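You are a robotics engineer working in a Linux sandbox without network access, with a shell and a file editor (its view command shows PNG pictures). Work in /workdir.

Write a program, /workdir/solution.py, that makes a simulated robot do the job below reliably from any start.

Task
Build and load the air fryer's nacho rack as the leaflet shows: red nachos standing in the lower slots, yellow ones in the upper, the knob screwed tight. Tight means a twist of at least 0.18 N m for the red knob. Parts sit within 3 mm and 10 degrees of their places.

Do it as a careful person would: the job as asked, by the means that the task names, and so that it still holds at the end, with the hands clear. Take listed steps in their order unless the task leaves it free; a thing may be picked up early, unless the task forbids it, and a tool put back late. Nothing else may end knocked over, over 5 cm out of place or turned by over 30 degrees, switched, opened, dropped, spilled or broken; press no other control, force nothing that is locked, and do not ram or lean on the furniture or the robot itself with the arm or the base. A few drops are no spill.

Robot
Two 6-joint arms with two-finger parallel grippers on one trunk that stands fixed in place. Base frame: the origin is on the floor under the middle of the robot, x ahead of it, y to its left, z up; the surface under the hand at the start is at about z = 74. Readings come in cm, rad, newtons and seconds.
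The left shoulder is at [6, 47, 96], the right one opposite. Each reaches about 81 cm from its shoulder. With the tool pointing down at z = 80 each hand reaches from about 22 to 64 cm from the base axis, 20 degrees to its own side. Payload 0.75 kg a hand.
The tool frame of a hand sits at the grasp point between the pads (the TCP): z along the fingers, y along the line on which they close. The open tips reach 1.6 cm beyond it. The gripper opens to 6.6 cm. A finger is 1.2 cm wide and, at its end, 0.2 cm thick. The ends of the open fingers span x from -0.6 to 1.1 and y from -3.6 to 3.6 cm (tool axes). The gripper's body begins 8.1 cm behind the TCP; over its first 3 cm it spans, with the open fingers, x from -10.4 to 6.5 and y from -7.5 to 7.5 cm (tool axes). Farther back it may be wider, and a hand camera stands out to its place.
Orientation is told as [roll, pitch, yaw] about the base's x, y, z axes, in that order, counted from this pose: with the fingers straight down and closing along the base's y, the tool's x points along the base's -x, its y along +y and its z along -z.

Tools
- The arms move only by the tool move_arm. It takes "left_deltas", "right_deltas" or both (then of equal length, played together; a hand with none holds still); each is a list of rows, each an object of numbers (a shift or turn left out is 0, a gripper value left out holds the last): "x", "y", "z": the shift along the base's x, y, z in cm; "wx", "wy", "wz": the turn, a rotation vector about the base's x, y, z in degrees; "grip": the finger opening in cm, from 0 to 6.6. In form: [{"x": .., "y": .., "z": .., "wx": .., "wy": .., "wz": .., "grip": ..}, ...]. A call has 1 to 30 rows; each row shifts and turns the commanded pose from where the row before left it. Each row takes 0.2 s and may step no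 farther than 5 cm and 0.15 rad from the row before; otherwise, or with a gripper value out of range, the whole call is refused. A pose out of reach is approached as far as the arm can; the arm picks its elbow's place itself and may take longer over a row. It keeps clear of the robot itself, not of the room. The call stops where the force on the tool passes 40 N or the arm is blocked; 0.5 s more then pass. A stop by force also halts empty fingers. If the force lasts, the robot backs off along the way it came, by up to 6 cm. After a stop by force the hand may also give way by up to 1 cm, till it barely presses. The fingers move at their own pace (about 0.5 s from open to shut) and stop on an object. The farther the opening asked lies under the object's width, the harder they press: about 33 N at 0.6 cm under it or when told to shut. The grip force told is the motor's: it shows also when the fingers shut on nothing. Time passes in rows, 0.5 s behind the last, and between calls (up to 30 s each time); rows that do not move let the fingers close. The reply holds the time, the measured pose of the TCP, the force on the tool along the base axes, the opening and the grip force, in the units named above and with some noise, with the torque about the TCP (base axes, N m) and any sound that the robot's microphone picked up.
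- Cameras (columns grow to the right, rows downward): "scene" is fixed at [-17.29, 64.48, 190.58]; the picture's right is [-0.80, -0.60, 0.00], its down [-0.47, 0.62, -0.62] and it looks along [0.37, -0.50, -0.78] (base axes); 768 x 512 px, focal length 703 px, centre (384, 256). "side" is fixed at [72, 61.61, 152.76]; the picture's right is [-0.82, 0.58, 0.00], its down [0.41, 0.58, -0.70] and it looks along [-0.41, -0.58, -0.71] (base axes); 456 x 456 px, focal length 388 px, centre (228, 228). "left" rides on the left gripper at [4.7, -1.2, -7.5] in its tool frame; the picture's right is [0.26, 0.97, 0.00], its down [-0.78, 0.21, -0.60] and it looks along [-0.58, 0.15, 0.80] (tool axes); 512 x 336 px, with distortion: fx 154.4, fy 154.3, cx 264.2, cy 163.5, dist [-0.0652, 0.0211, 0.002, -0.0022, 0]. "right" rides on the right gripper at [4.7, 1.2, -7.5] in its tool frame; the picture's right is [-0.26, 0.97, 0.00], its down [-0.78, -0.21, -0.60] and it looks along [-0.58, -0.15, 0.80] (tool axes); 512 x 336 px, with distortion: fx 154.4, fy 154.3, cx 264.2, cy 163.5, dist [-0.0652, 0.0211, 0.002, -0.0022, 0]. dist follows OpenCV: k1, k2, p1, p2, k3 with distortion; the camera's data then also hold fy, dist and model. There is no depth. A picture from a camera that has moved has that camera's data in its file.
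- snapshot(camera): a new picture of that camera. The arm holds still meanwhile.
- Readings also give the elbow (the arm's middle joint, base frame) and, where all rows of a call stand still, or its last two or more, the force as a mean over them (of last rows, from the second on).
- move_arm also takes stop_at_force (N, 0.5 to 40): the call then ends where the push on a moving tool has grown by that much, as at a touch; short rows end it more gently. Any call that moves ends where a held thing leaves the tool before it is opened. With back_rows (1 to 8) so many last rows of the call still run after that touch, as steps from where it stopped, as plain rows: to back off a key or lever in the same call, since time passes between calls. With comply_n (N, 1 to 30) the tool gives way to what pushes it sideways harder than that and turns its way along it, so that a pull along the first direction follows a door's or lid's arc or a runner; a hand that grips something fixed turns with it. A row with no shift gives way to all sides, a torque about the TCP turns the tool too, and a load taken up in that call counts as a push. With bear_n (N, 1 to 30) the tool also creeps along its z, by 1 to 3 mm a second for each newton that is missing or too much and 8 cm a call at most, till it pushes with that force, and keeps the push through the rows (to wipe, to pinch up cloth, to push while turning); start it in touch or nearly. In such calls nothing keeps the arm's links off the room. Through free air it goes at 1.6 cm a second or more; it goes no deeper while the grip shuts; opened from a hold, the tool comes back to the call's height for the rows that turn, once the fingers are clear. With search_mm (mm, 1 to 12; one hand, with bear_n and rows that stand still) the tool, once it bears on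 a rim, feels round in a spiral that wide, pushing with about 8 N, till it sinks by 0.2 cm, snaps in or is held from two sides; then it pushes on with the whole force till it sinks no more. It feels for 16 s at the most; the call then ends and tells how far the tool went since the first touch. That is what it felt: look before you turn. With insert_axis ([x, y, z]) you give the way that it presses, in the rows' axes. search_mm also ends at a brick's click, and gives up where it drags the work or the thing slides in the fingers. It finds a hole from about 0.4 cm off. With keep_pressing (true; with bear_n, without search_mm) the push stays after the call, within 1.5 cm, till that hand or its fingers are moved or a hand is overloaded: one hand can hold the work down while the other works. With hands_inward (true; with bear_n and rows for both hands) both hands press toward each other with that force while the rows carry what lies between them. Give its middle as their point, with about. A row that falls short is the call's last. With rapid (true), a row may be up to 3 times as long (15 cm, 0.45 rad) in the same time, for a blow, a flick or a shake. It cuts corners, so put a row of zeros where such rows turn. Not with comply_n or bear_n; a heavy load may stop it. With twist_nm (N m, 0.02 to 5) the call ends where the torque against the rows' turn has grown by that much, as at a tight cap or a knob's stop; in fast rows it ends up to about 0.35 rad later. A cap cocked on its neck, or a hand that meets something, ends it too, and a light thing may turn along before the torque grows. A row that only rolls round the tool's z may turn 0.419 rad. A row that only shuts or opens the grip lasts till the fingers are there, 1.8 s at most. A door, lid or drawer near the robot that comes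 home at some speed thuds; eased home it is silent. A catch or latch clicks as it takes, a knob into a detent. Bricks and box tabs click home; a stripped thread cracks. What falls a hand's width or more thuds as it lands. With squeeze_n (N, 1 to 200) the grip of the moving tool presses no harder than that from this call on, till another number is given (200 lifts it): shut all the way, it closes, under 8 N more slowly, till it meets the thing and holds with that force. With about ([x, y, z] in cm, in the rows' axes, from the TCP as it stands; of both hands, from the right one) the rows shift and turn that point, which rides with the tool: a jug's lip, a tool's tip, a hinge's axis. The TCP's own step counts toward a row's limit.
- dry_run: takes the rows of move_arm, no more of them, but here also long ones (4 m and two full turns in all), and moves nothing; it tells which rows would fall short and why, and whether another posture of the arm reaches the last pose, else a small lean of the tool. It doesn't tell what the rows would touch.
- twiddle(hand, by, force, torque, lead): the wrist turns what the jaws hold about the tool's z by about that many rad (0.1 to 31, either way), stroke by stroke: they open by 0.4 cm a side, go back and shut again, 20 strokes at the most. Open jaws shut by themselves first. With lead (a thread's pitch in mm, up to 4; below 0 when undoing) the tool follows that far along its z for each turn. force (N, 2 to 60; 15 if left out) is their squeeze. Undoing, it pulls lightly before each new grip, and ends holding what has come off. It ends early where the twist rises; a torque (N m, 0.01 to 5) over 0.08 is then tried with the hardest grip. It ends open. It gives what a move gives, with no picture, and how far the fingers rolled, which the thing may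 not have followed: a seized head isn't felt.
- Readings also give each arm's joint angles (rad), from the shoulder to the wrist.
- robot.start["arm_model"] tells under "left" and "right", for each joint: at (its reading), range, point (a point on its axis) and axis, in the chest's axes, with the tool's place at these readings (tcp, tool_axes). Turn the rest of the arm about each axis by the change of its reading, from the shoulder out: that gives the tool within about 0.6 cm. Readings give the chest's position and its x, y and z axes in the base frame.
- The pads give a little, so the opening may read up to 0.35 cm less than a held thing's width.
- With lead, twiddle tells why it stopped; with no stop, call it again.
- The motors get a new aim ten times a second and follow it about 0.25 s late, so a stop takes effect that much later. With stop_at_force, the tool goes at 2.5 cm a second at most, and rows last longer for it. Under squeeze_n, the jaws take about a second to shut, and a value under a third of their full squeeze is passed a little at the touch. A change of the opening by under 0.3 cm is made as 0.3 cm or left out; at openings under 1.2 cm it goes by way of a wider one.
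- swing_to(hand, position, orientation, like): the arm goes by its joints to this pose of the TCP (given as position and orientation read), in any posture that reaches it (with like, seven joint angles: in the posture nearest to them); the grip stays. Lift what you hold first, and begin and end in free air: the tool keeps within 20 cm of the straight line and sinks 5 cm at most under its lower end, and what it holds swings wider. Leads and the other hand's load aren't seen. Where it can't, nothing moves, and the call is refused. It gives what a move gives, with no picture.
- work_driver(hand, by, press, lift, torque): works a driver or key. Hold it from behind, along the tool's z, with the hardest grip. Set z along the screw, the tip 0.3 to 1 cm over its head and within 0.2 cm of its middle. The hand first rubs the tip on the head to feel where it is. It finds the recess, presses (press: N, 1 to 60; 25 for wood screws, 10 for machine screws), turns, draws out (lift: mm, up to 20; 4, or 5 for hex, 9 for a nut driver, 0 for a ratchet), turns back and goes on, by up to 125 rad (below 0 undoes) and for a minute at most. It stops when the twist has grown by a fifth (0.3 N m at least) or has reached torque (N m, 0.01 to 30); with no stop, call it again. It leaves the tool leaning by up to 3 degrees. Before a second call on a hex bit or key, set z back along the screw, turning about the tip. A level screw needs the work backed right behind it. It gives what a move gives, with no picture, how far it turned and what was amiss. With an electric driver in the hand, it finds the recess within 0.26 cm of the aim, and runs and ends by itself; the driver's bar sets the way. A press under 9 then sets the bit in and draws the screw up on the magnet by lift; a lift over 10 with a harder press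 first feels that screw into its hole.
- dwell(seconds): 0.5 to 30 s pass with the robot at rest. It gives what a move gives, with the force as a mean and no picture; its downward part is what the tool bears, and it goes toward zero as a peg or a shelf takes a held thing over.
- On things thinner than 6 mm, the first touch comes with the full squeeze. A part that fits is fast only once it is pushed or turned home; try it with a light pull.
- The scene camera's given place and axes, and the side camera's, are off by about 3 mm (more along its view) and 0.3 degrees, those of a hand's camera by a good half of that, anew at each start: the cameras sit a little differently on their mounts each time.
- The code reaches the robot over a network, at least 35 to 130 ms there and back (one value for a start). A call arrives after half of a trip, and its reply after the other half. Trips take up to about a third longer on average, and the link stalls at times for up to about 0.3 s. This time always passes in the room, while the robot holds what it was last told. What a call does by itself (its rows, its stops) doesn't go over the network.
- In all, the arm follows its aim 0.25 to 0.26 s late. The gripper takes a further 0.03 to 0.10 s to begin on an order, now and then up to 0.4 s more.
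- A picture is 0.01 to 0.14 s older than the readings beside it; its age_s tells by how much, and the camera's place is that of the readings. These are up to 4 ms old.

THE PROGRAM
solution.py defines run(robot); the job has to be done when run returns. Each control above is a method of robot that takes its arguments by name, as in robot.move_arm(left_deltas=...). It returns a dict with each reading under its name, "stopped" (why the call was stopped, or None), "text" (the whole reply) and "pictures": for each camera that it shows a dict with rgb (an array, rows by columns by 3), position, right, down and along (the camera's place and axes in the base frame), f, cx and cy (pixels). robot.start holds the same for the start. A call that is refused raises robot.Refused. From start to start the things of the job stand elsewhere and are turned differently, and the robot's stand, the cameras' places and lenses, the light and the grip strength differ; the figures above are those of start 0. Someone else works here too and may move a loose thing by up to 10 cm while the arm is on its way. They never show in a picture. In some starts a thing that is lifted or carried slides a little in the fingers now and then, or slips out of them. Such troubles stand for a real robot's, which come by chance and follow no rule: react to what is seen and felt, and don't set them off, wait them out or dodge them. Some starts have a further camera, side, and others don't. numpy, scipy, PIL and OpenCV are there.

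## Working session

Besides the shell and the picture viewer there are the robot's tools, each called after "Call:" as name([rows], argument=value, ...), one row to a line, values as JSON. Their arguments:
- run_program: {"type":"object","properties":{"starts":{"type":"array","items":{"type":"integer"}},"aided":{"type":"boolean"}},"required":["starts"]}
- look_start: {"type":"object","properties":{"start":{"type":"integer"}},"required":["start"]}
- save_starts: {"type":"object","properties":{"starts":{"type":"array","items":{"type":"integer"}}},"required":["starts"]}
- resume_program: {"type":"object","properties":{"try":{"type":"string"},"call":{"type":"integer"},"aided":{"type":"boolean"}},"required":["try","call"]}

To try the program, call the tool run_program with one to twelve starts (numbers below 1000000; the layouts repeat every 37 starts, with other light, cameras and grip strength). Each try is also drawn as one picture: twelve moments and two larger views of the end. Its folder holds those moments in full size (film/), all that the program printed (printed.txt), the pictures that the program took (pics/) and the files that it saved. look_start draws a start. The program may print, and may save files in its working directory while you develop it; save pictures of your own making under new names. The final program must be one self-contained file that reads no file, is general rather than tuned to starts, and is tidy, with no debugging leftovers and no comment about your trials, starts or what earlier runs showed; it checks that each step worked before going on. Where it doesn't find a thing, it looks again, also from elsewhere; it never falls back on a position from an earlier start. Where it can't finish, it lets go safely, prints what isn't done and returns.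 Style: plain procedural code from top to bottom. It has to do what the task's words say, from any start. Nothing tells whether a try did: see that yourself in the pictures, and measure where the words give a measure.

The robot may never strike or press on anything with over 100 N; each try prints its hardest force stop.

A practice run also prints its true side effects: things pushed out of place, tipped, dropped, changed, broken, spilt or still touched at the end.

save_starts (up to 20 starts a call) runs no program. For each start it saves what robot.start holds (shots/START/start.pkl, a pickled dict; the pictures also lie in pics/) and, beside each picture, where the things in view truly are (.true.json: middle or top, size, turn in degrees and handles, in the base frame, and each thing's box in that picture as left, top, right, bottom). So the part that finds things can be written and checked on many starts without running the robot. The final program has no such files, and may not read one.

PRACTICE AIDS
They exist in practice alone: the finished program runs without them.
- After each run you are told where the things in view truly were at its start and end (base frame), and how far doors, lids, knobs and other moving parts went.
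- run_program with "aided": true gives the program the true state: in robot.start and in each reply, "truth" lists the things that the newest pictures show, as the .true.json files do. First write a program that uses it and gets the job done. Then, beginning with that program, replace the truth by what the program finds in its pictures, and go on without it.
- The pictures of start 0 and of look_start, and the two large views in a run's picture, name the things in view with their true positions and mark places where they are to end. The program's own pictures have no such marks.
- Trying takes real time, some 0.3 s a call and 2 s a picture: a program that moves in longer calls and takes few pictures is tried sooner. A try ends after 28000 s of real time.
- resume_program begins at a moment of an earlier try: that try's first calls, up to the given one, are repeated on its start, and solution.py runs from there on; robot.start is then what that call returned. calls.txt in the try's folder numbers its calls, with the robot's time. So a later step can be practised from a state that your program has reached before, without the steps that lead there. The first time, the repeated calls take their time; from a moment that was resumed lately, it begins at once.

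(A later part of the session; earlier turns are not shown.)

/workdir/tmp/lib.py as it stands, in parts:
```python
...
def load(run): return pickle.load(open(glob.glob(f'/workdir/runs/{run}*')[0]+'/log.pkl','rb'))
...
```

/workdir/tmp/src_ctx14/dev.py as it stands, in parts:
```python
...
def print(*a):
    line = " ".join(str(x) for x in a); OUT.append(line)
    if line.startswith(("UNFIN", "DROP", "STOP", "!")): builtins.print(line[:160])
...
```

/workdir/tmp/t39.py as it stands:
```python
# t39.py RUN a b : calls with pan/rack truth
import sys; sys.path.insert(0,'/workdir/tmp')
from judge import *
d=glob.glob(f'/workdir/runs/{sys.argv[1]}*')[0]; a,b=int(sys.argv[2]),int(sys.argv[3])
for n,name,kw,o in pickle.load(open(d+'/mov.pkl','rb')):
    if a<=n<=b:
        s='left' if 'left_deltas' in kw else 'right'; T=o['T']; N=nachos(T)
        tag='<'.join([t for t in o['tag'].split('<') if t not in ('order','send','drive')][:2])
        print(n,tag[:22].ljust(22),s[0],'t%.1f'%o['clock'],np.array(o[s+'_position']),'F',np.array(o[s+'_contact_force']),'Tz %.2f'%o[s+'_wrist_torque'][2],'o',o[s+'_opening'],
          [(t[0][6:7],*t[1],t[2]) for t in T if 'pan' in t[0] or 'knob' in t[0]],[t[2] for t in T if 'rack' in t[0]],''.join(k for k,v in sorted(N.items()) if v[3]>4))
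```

```bash
cd /workdir && cat > tmp/t50.py <<'EOF'
# t50.py RUN : calls that stopped with 'left the tool' and their neighbours
import sys; sys.path.insert(0,'/workdir/tmp')
from judge import *
from collections import Counter
C=Counter(); shown=0
for d in sorted(glob.glob(f'/workdir/runs/{sys.argv[1]}*')):
    M=pickle.load(open(d+'/mov.pkl','rb'))
    for i,(n,name,kw,o) in enumerate(M):
        if o.get('stopped') and 'torque' not in o['stopped']:
            tag='<'.join([t for t in o['tag'].split('<') if t not in ('order','send','drive')][:2]); C[tag,o['stopped'].split(':')[1][:30]]+=1
            if 'nacho' in o['tag'] and shown<int(sys.argv[2]):
                shown+=1; print(d[-8:],o['stopped'])
                for n2,_,kw2,o2 in M[i-2:i+3]:
                    s='left' if 'left_deltas' in kw2 else 'right'; P=o2[s+'_position']
                    N=[(t[1],t[3]) for t in o2['T'] if 'nacho' in t[0] and np.hypot(t[1][0]-P[0],t[1][1]-P[1])<2.0]
                    print('   ',n2,'<'.join([t for t in o2['tag'].split('<') if t not in ('order','send','drive')][:2])[:24].ljust(24),'t%.1f'%o2['clock'],np.array(P),'o',o2[s+'_opening'],'f',o2[s+'_finger_force'],N)
print(C)
EOF
python3 tmp/t50.py 061 8
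```

```text
start261 stopped in row 1 (left hand): the held thing left the tool; the commanded pose is now the measured one
    338 lower<pinch_nacho        t435.4 [39.17 32.2  78.7 ] o 2.38 f 0.0 [([39.1, 31.8, 77.5], 0)]
    339 squeeze<pinch_nacho      t437.4 [39.1  32.35 78.64] o 0.17 f 21.3 [([39.1, 31.9, 77.5], 0)]
    340 glide<take_nacho         t438.5 [39.12 32.47 78.83] o 0.17 f 20.9 [([39.1, 32.0, 77.7], 1)]
    341 squeeze<take_nacho       t439.3 [39.11 32.48 78.82] o 0.17 f 21.4 [([39.1, 32.0, 77.7], 1)]
    342 glide<travel             t444.7 [30.11  1.16 81.73] o 0.17 f 21.7 [([30.1, 0.6, 80.8], 1)]
start261 stopped in row 1 (right hand): the held thing left the tool; the commanded pose is now the measured one
    534 lower<pinch_nacho        t700.8 [ 45.91 -45.53  78.58] o 2.39 f 0.1 [([45.7, -45.6, 77.5], 0)]
    535 squeeze<pinch_nacho      t702.7 [ 45.98 -45.66  78.63] o 0.15 f 32.7 [([45.9, -45.6, 77.5], 0)]
    536 glide<take_nacho         t703.8 [ 45.9  -45.72  78.67] o 0.14 f 32.8 [([45.8, -45.6, 77.6], 0)]
    537 squeeze<take_nacho       t704.6 [ 45.91 -45.72  78.67] o 0.14 f 33.4 [([45.8, -45.6, 77.6], 0)]
    538 glide<travel             t710.8 [39.69 -2.65 81.89] o 0.14 f 32.8 [([39.3, -2.9, 80.8], 0)]
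start261 stopped in row 1 (right hand): the held thing left the tool; the commanded pose is now the measured one
    739 lower<pinch_nacho        t983.6 [31.08 -6.98 80.1 ] o 3.05 f 0.0 [([30.9, -7.2, 77.7], 0)]
    740 lower<pinch_nacho        t984.4 [31.04 -6.99 79.87] o 3.05 f 0.1 [([30.9, -7.2, 77.7], 0)]
    741 squeeze<pinch_nacho      t987.5 [30.89 -6.97 79.71] o 0.14 f 32.5 [([30.8, -7.2, 77.7], 0)]
    742 centre_nacho<fill_tier   t988.7 [30.87 -7.   79.71] o 0.14 f 33.5 [([30.8, -7.3, 77.7], 0)]
    743 centre_nacho<fill_tier   t989.9 [30.81 -7.06 79.71] o 0.15 f 33.2 [([30.7, -7.3, 77.7], 0)]
start261 stopped in row 1 (right hand): the held thing left the tool; the commanded pose is now the measured one
    1105 lower<pinch_nacho        t1559.3 [ 36.51 -46.55  78.96] o 2.42 f 0.0 []
    1106 lower<pinch_nacho        t1560.1 [ 36.58 -46.47  78.76] o 2.42 f 0.1 []
    1107 squeeze<pinch_nacho      t1563.0 [ 36.65 -46.47  78.77] o 0.22 f 3.0 []
    1108 glide<take_nacho         t1564.4 [ 36.57 -46.65  80.87] o 0.22 f 2.7 []
    1109 squeeze<take_nacho       t1565.2 [ 36.67 -46.66  81.01] o 0.13 f 32.8 []
start261 stopped in row 1 (right hand): the held thing left the tool; the commanded pose is now the measured one
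    1161 lower<pinch_nacho        t1640.0 [ 48.78 -45.18  78.57] o 2.45 f 0.1 []
    1162 squeeze<pinch_nacho      t1641.8 [ 48.97 -45.1   78.53] o 0.15 f 32.8 []
    1163 glide<take_nacho         t1643.3 [ 48.81 -45.14  78.75] o 0.22 f 4.9 []
    1164 squeeze<take_nacho       t1648.9 [ 48.83 -45.15  78.76] o 0.22 f 4.6 []
    1165 glide<travel             t1655.6 [ 43.43 -25.53  91.99] o 0.22 f 4.6 []
start261 stopped in row 3 (right hand): the held thing left the tool; the commanded pose is now the measured one
    1211 lower<pinch_nacho        t1722.0 [34.26  1.99 85.5 ] o 3.04 f 0.1 [([34.1, 1.7, 77.7], 0), ([34.0, 2.0, 83.4], 0)]
    1212 squeeze<pinch_nacho      t1724.4 [34.26  2.04 85.45] o 0.17 f 13.8 [([34.1, 1.7, 77.7], 0), ([34.1, 2.0, 83.4], 1)]
    1213 centre_nacho<fill_tier   t1725.8 [34.26  1.91 85.42] o 0.22 f 3.1 [([34.1, 1.7, 77.7], 0), ([34.1, 1.8, 83.4], 1)]
    1214 centre_nacho<fill_tier   t1727.1 [34.22  1.93 85.42] o 0.22 f 3.3 [([34.1, 1.7, 77.7], 0), ([34.1, 1.9, 83.4], 1)]
    1215 centre_nacho<fill_tier   t1728.3 [34.28  1.84 85.48] o 0.22 f 2.6 [([34.1, 1.7, 77.7], 0), ([34.2, 1.8, 83.4], 1)]
start265 stopped in row 1 (right hand): the held thing left the tool; the commanded pose is now the measured one
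    1118 lower<pinch_nacho        t1560.5 [ 46.19 -35.56  79.18] o 2.42 f 0.0 []
    1119 lower<pinch_nacho        t1561.4 [ 46.16 -35.48  78.57] o 2.42 f 0.1 []
    1120 squeeze<pinch_nacho      t1564.0 [ 46.22 -35.52  78.56] o 0.21 f 3.6 []
    1121 glide<take_nacho         t1565.2 [ 46.05 -35.63  80.62] o 0.21 f 3.1 []
    1122 squeeze<take_nacho       t1566.0 [ 46.13 -35.61  80.79] o 0.13 f 32.0 []
start265 stopped in row 1 (right hand): the held thing left the tool; the commanded pose is now the measured one
    1170 lower<pinch_nacho        t1631.1 [ 55.18 -34.52  78.29] o 2.42 f 0.0 []
    1171 lower<pinch_nacho        t1631.8 [ 55.35 -34.54  78.3 ] o 2.42 f 0.0 []
    1172 squeeze<pinch_nacho      t1634.3 [ 55.43 -34.58  78.3 ] o 0.21 f 2.9 []
    1173 glide<take_nacho         t1635.5 [ 55.36 -34.68  80.38] o 0.21 f 2.9 []
    1174 squeeze<take_nacho       t1636.5 [ 55.4  -34.69  80.52] o 0.13 f 31.7 []
Counter({('squeeze<pinch_nacho', ' the held thing left the tool;'): 43, ('glide<take_nacho', ' the held thing left the tool;'): 20, ('glide<slide_pan', ' the held thing left the tool;'): 7, ('centre_nacho<fill_tier', ' the held thing left the tool;'): 5, ('squeeze<pinch_nacho', ' the force on the tool passed '): 1})
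```

```bash
cd /workdir && python3 tmp/t39.py 061_start273 858 872 | cut -c1-180; awk '/^knob (right|left)/{f=1} f{print; n++} n>24{exit}' runs/061_start273/out.txt | cut -c1-140; for d in runs/059_*; do echo -n "$(grep -c 'NOT IN' $d/out.txt)/$(grep -c '^SLID ' $d/out.txt) "; done; echo; for d in runs/061_*; do echo ${d: -3} $(grep "NOT IN\|^SLID\|MISSED\|^wiggle\|^MARK [256]" $d/out.txt | cut -c1-24 | tr '\n' ';'); done; python3 tmp/t39.py 061_start288 369 373 | cut -c1-150
```

```text
858 lower<set_knob         l t1189.4 [39.98  4.43 87.04] F [ 5.2 -6.5  4. ] Tz 0.03 o 2.69 [('d', 39.8, 4.6, 79.1, -123.0)] [-123.0, -33.0] 
859 lower<set_knob         l t1190.2 [40.08  4.24 87.2 ] F [-14.1  16.3  -1.4] Tz 0.00 o 2.69 [('d', 39.8, 4.6, 79.1, -123.0)] [-123.0, -33.0] 
860 lower<set_knob         l t1191.1 [40.    4.61 86.72] F [ 3.9 -6.   5. ] Tz -0.05 o 2.69 [('d', 39.8, 4.6, 79.1, -123.0)] [-123.0, -33.0] 
861 lower<set_knob         l t1191.9 [40.06  4.37 86.91] F [-11.5  14.3   0.7] Tz -0.01 o 2.69 [('d', 39.8, 4.6, 79.1, -123.0)] [-123.0, -33.0] 
862 lower<sink             l t1192.7 [40.14  4.25 86.84] F [-0.1 -0.1  4. ] Tz -0.03 o 2.69 [('d', 39.8, 4.6, 79.1, -123.0)] [-123.0, -33.0] 
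863 lower<sink             l t1193.5 [40.14  4.26 86.75] F [  9.8 -13.   13.6] Tz -0.01 o 2.69 [('d', 39.8, 4.6, 79.1, -123.0)] [-123.0, -33.0] 
864 lower<sink             l t1194.3 [40.13  4.26 86.75] F [  8.9 -11.   12.2] Tz 0.01 o 2.69 [('d', 39.8, 4.6, 79.1, -123.0)] [-123.0, -33.0] 
865 lower<sink             l t1195.1 [40.12  4.26 86.75] F [ 11.  -14.4  14.8] Tz 0.01 o 2.69 [('d', 39.8, 4.6, 79.1, -123.0)] [-123.0, -33.0] 
866 wiggle<sink            l t1200.5 [39.73  4.44 86.11] F [-8.7  9.9 -0.4] Tz -0.08 o 2.69 [('d', 39.6, 4.6, 79.1, -124.0)] [-124.0, -34.0] r1
867 bear<sink              l t1201.4 [39.73  4.43 86.1 ] F [ 7.  -7.7  8.8] Tz 0.03 o 2.69 [('d', 39.6, 4.6, 79.1, -124.0)] [-124.0, -34.0] r1
868 bear<sink              l t1202.2 [39.72  4.43 86.1 ] F [ 3.4 -3.9  5.1] Tz 0.02 o 2.69 [('d', 39.6, 4.6, 79.1, -124.0)] [-124.0, -34.0] r1
869 squeeze<turn_knob      l t1203.0 [39.73  4.43 86.1 ] F [ 6.9 -7.5  6. ] Tz 0.01 o 2.69 [('d', 39.6, 4.6, 79.1, -124.0)] [-124.0, -34.0] r1
870 bear<turn_knob         l t1203.8 [39.75  4.43 86.09] F [-8.9 13.3 13.5] Tz 0.03 o 2.69 [('d', 39.6, 4.6, 79.1, -124.0)] [-124.0, -34.0] r1
871 roll<turn_knob         l t1205.2 [39.74  4.43 86.09] F [-8.9 12.1 13.7] Tz 0.08 o 2.69 [('d', 39.6, 4.6, 79.1, -124.0)] [-124.0, -34.0] r1
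872 roll<turn_knob         l t1211.8 [39.52  4.65 86.01] F [-8.5  9.6 19.4] Tz 0.09 o 2.65 [('d', 39.6, 4.6, 79.1, -124.0)] [-124.0, -34.0] r1
knob left inf
  refit knob [63.7  10.49 74.    0.   -0.   -5.21] 0.93 26
  refit knob [63.71 10.5  74.    0.    0.   21.59] 0.89 25
carry knob left 30.9 [ 63.29  10.78  76.67  -0.   -30.   -35.21] [ 50.62  19.27  76.67  -0.   -30.   -55.21]
  refit knob [63.65 10.57 74.02 -0.   -0.   -6.05] 0.8 36
  lower 811 0.6 [ 0.1 -0.2  5.3  0.2 -0.1  0.1] [-17.8  13.    4.6] 4.52
  lower 812 0.53 [ 1.1 -2.2  2.2 -0.5 -0.5  0. ] [ 4.2 -4.   3.6] 4.52
  lower 813 0.2 [ 0.3 -0.6  0.4  0.1 -0.3 -0.1] [-2.5  0.7  2.1] 4.52
  took 2.77 [-1.1  1.1 -2.9  0.5  0.4 -0.3]
  refit knob [ 51.14  18.45  76.78  -0.51  -1.5  -24.67] 0.93 26
  refit knob [ 51.2   18.53  76.29  -0.75  -0.97 -25.57] 0.0 0
  refit knob [ 51.2   18.53  75.79  -0.75  -0.97 -25.57] 0.0 0
  in hand [-0.02 -0.09 -0.01  0.25 -0.54  0.9 ] 0.9285714285714286
  lower 818 0.5 [-0.   0.  24.6 -0.  -0.1 -0.2] [-6.8  3.8  3.7] 2.77
  lower 819 0.5 [-0.6  0.7 18.5  0.2  0.4 -0.1] [-10.    3.8   4.9] 2.77
  lower 820 0.5 [ 0.1 -0.9 14.8 -0.1 -0.3  0.4] [2.9 0.1 3.7] 2.77
  lower 821 0.5 [-1.7  0.1  8.1  0.2  0.4 -0.2] [-10.5   4.3   4.3] 2.77
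  lower 822 0.2 [ 1.   0.   6.9 -0.3 -0.2 -0.2] [-6.5  2.4  5.3] 2.77
  lower 823 0.5 [-0.3 -0.4  2.3  0.4 -0.2 -0.1] [-6.8  4.6  4.2] 2.77
  lower 824 0.23 [ 0.5 -0.2  1.  -0.3  0.   0.4] [-9.9  2.3  7. ] 2.77
  lower 825 0.1 [ 0.6 -0.2  1.  -0.2 -0.2 -0.2] [-5.6  1.3  4.6] 2.77
  lower 826 0.1 [ 0.7 -0.6  1.1 -0.3 -0.1 -0.2] [-3.2  1.3  5.7] 2.77
  lower 827 0.11 [ 1.  -1.1  0.9  0.1 -0.2  0.4] [1.2 0.7 8.5] 2.77
  lower 828 0.09 [ 0.2 -0.1  1.  -0.1 -0.   0. ] [ 2.4 -3.9  9. ] 2.73
  lower 829 0.1 [ 0.1  0.   1.  -0.1  0.   0. ] [ 4.8 -3.4  9.4] 2.73
2/0 0/1 0/0 1/0 0/0 0/1 0/0 0/0 0/0 1/0 2/0 1/0 
261 MARK 2 153 t 220.7;NOT IN 496 1.16;SLIDE 506 0.0;SLID 576 0.45;MARK 5 825 t 1121.5;wiggle 848 0.12 [ 0.7 0;MARK 6 953 t 1343.9;SLID 1119 0.55;
265 MARK 2 137 t 192.9;SLID 386 0.47;MARK 5 867 t 1164.3;MARK 6 1032 t 1433.1;
269 MARK 2 233 t 329.1;MARK 5 773 t 1016.1;MARK 6 939 t 1291.7;
270 MARK 2 120 t 172.6;MARK 5 715 t 952.3;MARK 6 881 t 1227.8;NOT IN 1095 1.27;SLIDE 1104 0.06;
273 MARK 2 207 t 298.5;MARK 5 800 t 1112.8;wiggle 865 0.12 [ 0.7 -1;MARK 6 984 t 1414.8;
276 MARK 2 153 t 215.4;wiggle 180 0.12 [ 0.7 -0;MARK 5 681 t 931.4;MARK 6 860 t 1235.5;
279 wiggle 121 0.12 [-0.7 0;MARK 2 143 t 199.7;MARK 5 850 t 1128.5;MARK 6 1006 t 1382.9;
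280 MARK 2 195 t 283.7;wiggle 222 0.12 [ 0.9 -0;wiggle 223 0.2 [ 1.3 3.;wiggle 224 0.3 [ 0.7 3.;wiggle 225 0.4 [ 1.1 2.;NOT IN 423 1.85;SLIDE 432 0.49;NOT IN 441 1.1;SLIDE 451 0.0;MISSED 534 2.38;MARK 5 851 t 1180.4;MARK 6 1004 t 1428.4;
283 MARK 2 233 t 332.6;MARK 5 894 t 1239.9;MARK 6 1021 t 1463.3;NOT IN 1068 0.93;SLIDE 1078 0.0;
284 wiggle 108 0.12 [ 1. -1;wiggle 117 0.12 [ 0.3 -0;MARK 2 138 t 206.4;MARK 5 837 t 1154.0;wiggle 901 0.12 [ 0.1 -0;MARK 6 1010 t 1456.6;
287 MARK 2 154 t 223.5;MARK 5 700 t 932.6;MARK 6 826 t 1152.9;
288 MARK 2 139 t 187.6;NOT IN 380 2.05;SLIDE 384 2.09;MARK 5 885 t 1146.3;MARK 6 1065 t 1442.8;
369 lower<pinch_nacho      l t461.6 [45.42 35.84 79.4 ] F [2.7 0.1 4.9] Tz -0.04 o 2.39 [('d', 35.8, -2.5, 79.1, -93.0)] [-76.0, -92.0] 
370 lower<pinch_nacho      l t462.4 [45.42 35.92 78.83] F [-9.5  3.4  2.5] Tz 0.04 o 2.39 [('d', 35.8, -2.5, 79.1, -93.0)] [-76.0, -92.0] 
371 squeeze<pinch_nacho    l t464.2 [45.57 35.81 78.85] F [ 6.  -2.9  0.5] Tz 0.00 o 0.17 [('d', 35.8, -2.5, 79.1, -93.0)] [-76.0, -92.0] 
372 glide<take_nacho       l t465.4 [45.48 35.86 81.04] F [-1.   0.  -7.8] Tz 0.00 o 0.4 [('d', 35.8, -2.5, 79.1, -93.0)] [-76.0, -92.0] 
373 squeeze<take_nacho     l t466.7 [45.54 35.84 81.15] F [ 1.9 -0.8 -0.4] Tz 0.02 o 0.14 [('d', 35.8, -2.5, 79.1, -93.0)] [-76.0, -92.0] 
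```

```bash
cd /workdir; ls; wc -l src/*; grep -n "def pinch_nacho" -A25 src/g_nacho.py; grep -n "def squeeze" -A20 src/a_arm.py
```

```text
dev_base.py
mk.sh
pics
runs
shots
solution.py
src
start0
tmp
  331 src/a_arm.py
  256 src/b_see.py
   38 src/c_cal.py
  344 src/d_find.py
   73 src/dev.py
  346 src/e_hand.py
  275 src/f_stack.py
  383 src/g_nacho.py
   54 src/h_run.py
 2100 total
79:def pinch_nacho(arm, grasp):
80-    """Go down from the hover and pinch a nacho lightly. Returns whether the tool got there."""
81-    arrived = lower(arm, grasp, 0.5, BRITTLE) < 0.3
82-    if arrived:
83-        squeeze(arm, GENTLE, LIGHT_PINCH)
84-        if VERBOSE: print('  pinched', DEV.n, arm.opening, DEV.last[arm.side + '_finger_force'], err(arm, grasp)) #DEV
85-    return arrived
86-
87-
88-def leave_slot(arm, opening):
89-    open_to(arm, opening)
90-    glide(arm, shift(z=2.5) @ where(arm) @ shift(z=-2.0), speed=10.0, rest=1)
91-
92-
93-def take_nacho(arm, holder, k, grip):
94-    """Take the nacho out of a slot. Returns its pose in the hand, or None."""
95-    open_to(arm, holder.opening)
96-    view = look_at_slot(arm, holder, k, grip)
97-    if view is None:
98-        return None
99-    pose = slot_pose(holder, k)
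100-    seen = see_nacho([view], holder.load[k], pose, holder, (), (0.4, 0.15, 0.03, 0.04, 0.02, 0.02))
101-    if seen is not None:
102-        pose = pose @ shift(*seen[:2, 3])
103-    elif not holder.trouble[k]:
104-        return None
305:def squeeze(arm, force, opening=0.0):
306-    order(arm, [{"grip": opening}], squeeze_n=force)
307-
308-
309-def holds(arm, width):
310-    """Whether the shut fingers hold a thing of that width."""
311-    arm.holding = width if max(width - 0.45, 0.05) < arm.opening < width + 0.3 else 0.0
312-    return arm.holding > 0
313-
314-
315-def shut_on(arm, width, force=FIRM):
316-    """Shut the fingers, slowly at first so that nothing is jolted. Returns whether they hold a thing of that width."""
317-    for level in sorted({GENTLE, force}):
318-        squeeze(arm, level)
319-    return holds(arm, width)
320-
321-
322-def new_arm(side, start):
323-    shoulder = np.add(start["chest position"], start["arm_model"][side]["point"][1])
324-    arm = SimpleNamespace(side=side, shoulder=shoulder, offsets=np.zeros(6), play=np.zeros(6), holding=0.0,
325-                          tint=table_tint(start["pictures"][side]))
```

```bash
cd /workdir; cat src/a_arm.py
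```

```text
"""Build and load the air fryer's nacho rack: pan, lower rack, riser, red nachos, upper rack, knob, yellow nachos.

Each hand first learns its true pose from pictures of a rack. Things are then found by fitting their outlines to the
pictures of the hand cameras; they are looked at again before each grip, and each step is checked before the next.
"""
from contextlib import suppress
from itertools import product
from types import SimpleNamespace

import cv2
import numpy as np
from scipy.ndimage import gaussian_filter, map_coordinates
from scipy.optimize import least_squares
from scipy.spatial.transform import Rotation

# Lengths are in cm, angles in rad, poses are 4 x 4 matrices in the base frame.
DEG = np.pi / 180
UPPER_ARM, FOREARM, HAND = 30.585, 30.0, 19.98
REACH, DROOP = 58.0, 0.016
WIDE = 6.6
GENTLE, FIRM = 3, 200
DOWN = np.diag([-1.0, 1.0, -1.0, 1.0])

job = SimpleNamespace()


class Unfinished(Exception):
    """The job cannot go on."""


class Dropped(Unfinished):
    """A held thing has left the fingers."""


def need(condition, message):
    if not condition:
        raise Unfinished(message)


# ---------------------------------------------------------------- geometry

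def shift(x=0.0, y=0.0, z=0.0):
    pose = np.eye(4)
    pose[:3, 3] = x, y, z
    return pose


def turn(x=0.0, y=0.0, z=0.0):
    pose = np.eye(4)
    pose[:3, :3] = cv2.Rodrigues(np.array([x, y, z], float))[0]
    return pose


def placed(x, y, z, yaw=0.0):
    return shift(x, y, z) @ turn(z=yaw)


def nudge(six):
    return shift(*six[:3]) @ turn(*six[3:])


def turn_of(pose):
    return Rotation.from_matrix(pose[:3, :3]).as_rotvec()


def gap(a, b):
    """Shift and turn from pose a to pose b, along the base's axes."""
    return np.r_[b[:3, 3] - a[:3, 3], turn_of(b @ inv(a))]


def inv(pose):
    return np.linalg.inv(pose)


def apply(pose, points):
    return np.asarray(points, float) @ pose[:3, :3].T + pose[:3, 3]


def yaw_of(pose):
    return np.arctan2(-pose[0, 1], pose[1, 1])


def wrap(angle, period=2 * np.pi):
    return (angle + period / 2) % period - period / 2


def apart(a, b):
    return np.hypot(a[0] - b[0], a[1] - b[1])


def bearing(a, b):
    return np.arctan2(b[1] - a[1], b[0] - a[0])


def heading(angle):
    return np.array([np.cos(angle), np.sin(angle), 0.0])


def tool_at(point, yaw, lean=0.0):
    """Fingers down at the point, the camera looking along yaw, the tips leaning that way."""
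    return placed(*point, yaw) @ turn(y=-lean) @ DOWN


# ---------------------------------------------------------------- the arms

def forward(arm, q):
    return (shift(*arm.shoulder) @ turn(z=q[0]) @ turn(y=q[1]) @ shift(z=UPPER_ARM) @ turn(y=q[2])
            @ shift(z=FOREARM) @ turn(z=q[3]) @ turn(y=q[4]) @ turn(z=q[5]) @ shift(z=HAND))


def wrist(arm, pose):
    return pose[:3, 3] - HAND * pose[:3, 2] - arm.shoulder


def inverse(arm, pose):
    w = wrist(arm, pose)
    waist = np.arctan2(w[1], w[0])
    elbow = np.arccos(np.clip((w @ w - UPPER_ARM ** 2 - FOREARM ** 2) / (2 * UPPER_ARM * FOREARM), -1, 0.96))
    lift = np.arctan2(np.hypot(w[0], w[1]), w[2]) - np.arctan2(FOREARM * np.sin(elbow),
                                                              UPPER_ARM + FOREARM * np.cos(elbow))
    m = (turn(z=waist) @ turn(y=lift + elbow)).T[:3, :3] @ pose[:3, :3]
    return np.array([waist, lift, elbow, np.arctan2(m[1, 2], m[0, 2]), np.arccos(m[2, 2]),
                     np.arctan2(m[2, 1], -m[2, 0])])


def reaches(arm, pose, reach=REACH):
    return np.linalg.norm(wrist(arm, pose)) <= reach


def read_pose(arm, reply):
    pose = shift(*reply[arm.side + "_position"])
    pose[:3, :3] = Rotation.from_euler("xyz", reply[arm.side + "_orientation"]).as_matrix()
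    return pose @ DOWN


def take(reply):
    for arm in job.arms:
        arm.q = inverse(arm, read_pose(arm, reply))
        arm.opening = reply[arm.side + "_opening"]
        arm.force = np.array(reply[arm.side + "_contact_force"], float)
        arm.twist = -np.dot(reply[arm.side + "_wrist_torque"], where(arm)[:3, 2])
    return reply


def where(arm):
    """The true pose of the tool: the readings, corrected by the calibration."""
    return forward(arm, arm.q + arm.offsets)


def aim(arm, q, play):
    """The command that holds the joints at q; the hand droops, and each joint trails by its band of friction."""
    stretch = UPPER_ARM * np.sin(q[1]) + FOREARM * np.sin(q[1] + q[2])
    band = np.array([2.3, 4.5 + 0.31 * stretch, 6.0, 3.2, 3.6, 2.2])
    sag = np.array([0, -0.31 * stretch, 0, 0, 0, 0])
    pose = forward(arm, q + (play * band + sag) / 1000)
    pose[:3, :3] = turn(*DROOP * heading(q[0] - 90 * DEG))[:3, :3] @ pose[:3, :3]
    return pose


def order(arm, rows, **options):
    """Play rows with one arm. Returns why it stopped, if it did; its command is then where it stands."""
    reply = take(job.robot.move_arm(**{arm.side + "_deltas": rows}, **options))
    if reply["stopped"]:
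        print('STOPPED', DEV.n, reply['stopped'][:70]) #DEV
        arm.wanted, arm.play = arm.q, np.zeros(6)
    return reply["stopped"]


def send(arm, steps, **options):
    """Shift and turn the commanded pose, one step in each row. Returns why the arm stopped, if it did."""
    for first in range(0, len(steps), 30):
        rows = [dict(zip(("x", "y", "z", "wx", "wy", "wz"), np.r_[step[:3], step[3:] / DEG].tolist()))
                for step in steps[first:first + 30]]
        stopped = order(arm, rows, **options)
        if arm.holding and (arm.opening < 0.2 * arm.holding or "left the tool" in (stopped or "")):
            print('DROPPED', DEV.n, arm.holding, where(arm)[:3, 3]) #DEV
            arm.holding = 0.0
            raise Dropped("a part slipped out of the fingers")
        if stopped:
            return stopped
    return None


def drive(arm, poses, rest=0, **options):
    """Lead the tool through true poses, one for each row. Returns why it stopped, if it did."""
    q, play, rows = arm.q, arm.play, []
    for pose in poses:
        goal = inverse(arm, pose) - arm.offsets
        after = np.clip(play + (goal - q) / 0.0008, -1, 1)
        if goal[4] < 0.25 or abs(goal[3]) > 1.9 or abs(goal[5]) > 3.0 or goal[2] < 0.33: print('POSTURE', DEV.n, goal / DEG) #DEV
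        step = gap(aim(arm, q, play), aim(arm, goal, after))
        parts = int(max(np.linalg.norm(step[:3]) / 4.9, np.linalg.norm(step[3:]) / 0.145)) + 1
        rows += [step / parts] * parts
        q, play = goal, after
    rows += [np.zeros(6)] * rest
    before = arm.q, arm.play #DEV
    arm.wanted, arm.play = arm.wanted + q - arm.q, play
    stopped = send(arm, rows, **options)
    if not stopped: DEV.drives.append((DEV.n, arm.side, *before, q, play, arm.q, len(poses), rest)) #DEV
    return stopped


def roll(arm, angle, count, rest=0, **options):
    """Turn the hand about its own axis in so many rows, with all other joints at rest."""
    step = np.r_[0, 0, 0, aim(arm, arm.wanted, arm.play)[:3, 2] * angle / count]
    arm.wanted = arm.wanted + (0, 0, 0, 0, 0, angle)
    return send(arm, [step] * count + [np.zeros(6)] * rest, **options)


def bear(arm, level):
    """Aim the joints at where they stand, so that the tool presses on nothing, or only downward.

    At level 0 the arm rests, at level 1 it is about to sink, and each level more adds some 4 N.
    """
    before = aim(arm, arm.wanted, arm.play)
    arm.wanted, arm.play = arm.q, np.array([0, level, min(level, 1), 0, 0, 0])
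    send(arm, [gap(before, aim(arm, arm.wanted, arm.play))])


def line(arm, start, end, speed):
    """Poses along a straight line, easing in and out; the wrist neither flips nor rolls through its stop."""
    ends = []
    for pose in (start, end):
        facing = bearing(arm.shoulder, pose[:3, 3])
        yaw = facing + wrap(yaw_of(pose) - facing)
        ends.append(np.r_[pose[:3, 3], yaw, turn_of(turn(z=-yaw) @ pose @ DOWN)])
    change = ends[1] - ends[0]
    length = max(np.linalg.norm(change[:3]), 22 * np.linalg.norm(change[3:]))
    count = int(length / (0.2 * speed) * 1.3) + 1
    t = np.arange(1, count + 1) / count
    poses = []
    for v in ends[0] + np.outer(t - 0.1 * np.sin(2 * np.pi * t), change):
        for share in np.linspace(1, 0, 21):
            pose = placed(*v[:4]) @ turn(*share * v[4:]) @ DOWN
            q = inverse(arm, pose)
            if q[4] > 0.28 and abs(q[3]) < 1.95:
                break
        poses.append(pose)
    return poses


def glide(arm, *stops, speed=16.0, **options):
    poses = [where(arm)]
    for stop in stops:
        poses += line(arm, poses[-1], stop, speed)
    return drive(arm, poses[1:], **options)


def without_reversing(arm, pose):
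    """The pose nearest to the given one that needs no raising of the shoulder, whose friction would spoil the aim."""
    goal, shoulder = inverse(arm, pose), arm.q[1] + arm.offsets[1]
    if goal[1] >= shoulder:
        return pose
    others = least_squares(lambda x: gap(pose, forward(arm, np.insert(x, 1, shoulder))) * (1, 1, 1, 6, 6, 6),
                           np.delete(goal, 1)).x
    return forward(arm, np.insert(others, 1, shoulder))


def lower(arm, pose, step=0.4, force=np.inf, guided=-np.inf):
    """Go straight down to the pose in short, corrected steps. Returns how far above it something held the tool.

    The tool counts as held once its steps fall short by 0.6 cm in all, or at once if it also feels that force.
    On the last stretch, of length guided, a held part is led by what it goes onto and is not steered any more.
    """
    held, left, spare = 0.0, where(arm)[2, 3] - pose[2, 3], 2
    for _ in range(50):
        if left < guided:
            pose = shift(z=-left) @ where(arm)
        aside = apart(where(arm)[:3, 3], pose[:3, 3])
        spare -= left < 0.08
        if held > 0.6 or (held > 0 and arm.force[2] > force) or (left < 0.08 and (aside < 0.1 or spare < 0)):
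            break
        ask = min(step if aside < 0.08 + 0.1 * left else 0.2, left)
        if drive(arm, [without_reversing(arm, shift(z=left - max(ask, 0)) @ pose)]):
            break
        gone = left - (where(arm)[2, 3] - pose[2, 3])
        left -= gone
        held = held + ask - gone if gone < 0.4 * ask else 0.0
        if VERBOSE: print('  lower', DEV.n, round(ask, 2), err(arm, pose), arm.force, arm.opening) #DEV
    return where(arm)[2, 3] - pose[2, 3]


def wiggle(arm, radius, twist):
    """Stir the fingers' ends round from the wrist, turning them to and fro, so that a held part finds its way in."""
    start, t = where(arm), np.arange(1, 25) / 24
    size = np.sin(np.pi * t) * radius / HAND
    return drive(arm, [shift(*start[:3, 3]) @ turn(z=twist * np.sin(2 * np.pi * u)) @ shift(*-start[:3, 3]) @ start
                       @ shift(z=-HAND) @ turn(a * np.cos(8 * np.pi * u), a * np.sin(8 * np.pi * u)) @ shift(z=HAND)
                       for u, a in zip(t, size)])


def ease_off(arm):
    """Get ready to let go: an arm that still presses would spring, and jolt what it held."""
    if arm.holding:
        arm.holding = 0.0
        bear(arm, 0.0)


def open_to(arm, opening):
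    ease_off(arm)
    if abs(arm.opening - opening) > 0.15:
        order(arm, [{"grip": float(opening)}])


def squeeze(arm, force, opening=0.0):
    order(arm, [{"grip": opening}], squeeze_n=force)


def holds(arm, width):
    """Whether the shut fingers hold a thing of that width."""
    arm.holding = width if max(width - 0.45, 0.05) < arm.opening < width + 0.3 else 0.0
    return arm.holding > 0


def shut_on(arm, width, force=FIRM):
    """Shut the fingers, slowly at first so that nothing is jolted. Returns whether they hold a thing of that width."""
    for level in sorted({GENTLE, force}):
        squeeze(arm, level)
    return holds(arm, width)


def new_arm(side, start):
    shoulder = np.add(start["chest position"], start["arm_model"][side]["point"][1])
    arm = SimpleNamespace(side=side, shoulder=shoulder, offsets=np.zeros(6), play=np.zeros(6), holding=0.0,
                          tint=table_tint(start["pictures"][side]))
    arm.wanted = inverse(arm, read_pose(arm, start))
    arm.mount = inv(read_pose(arm, start)) @ camera_pose(start["pictures"][side])
    arm.lens = arm.mount
    return arm
```

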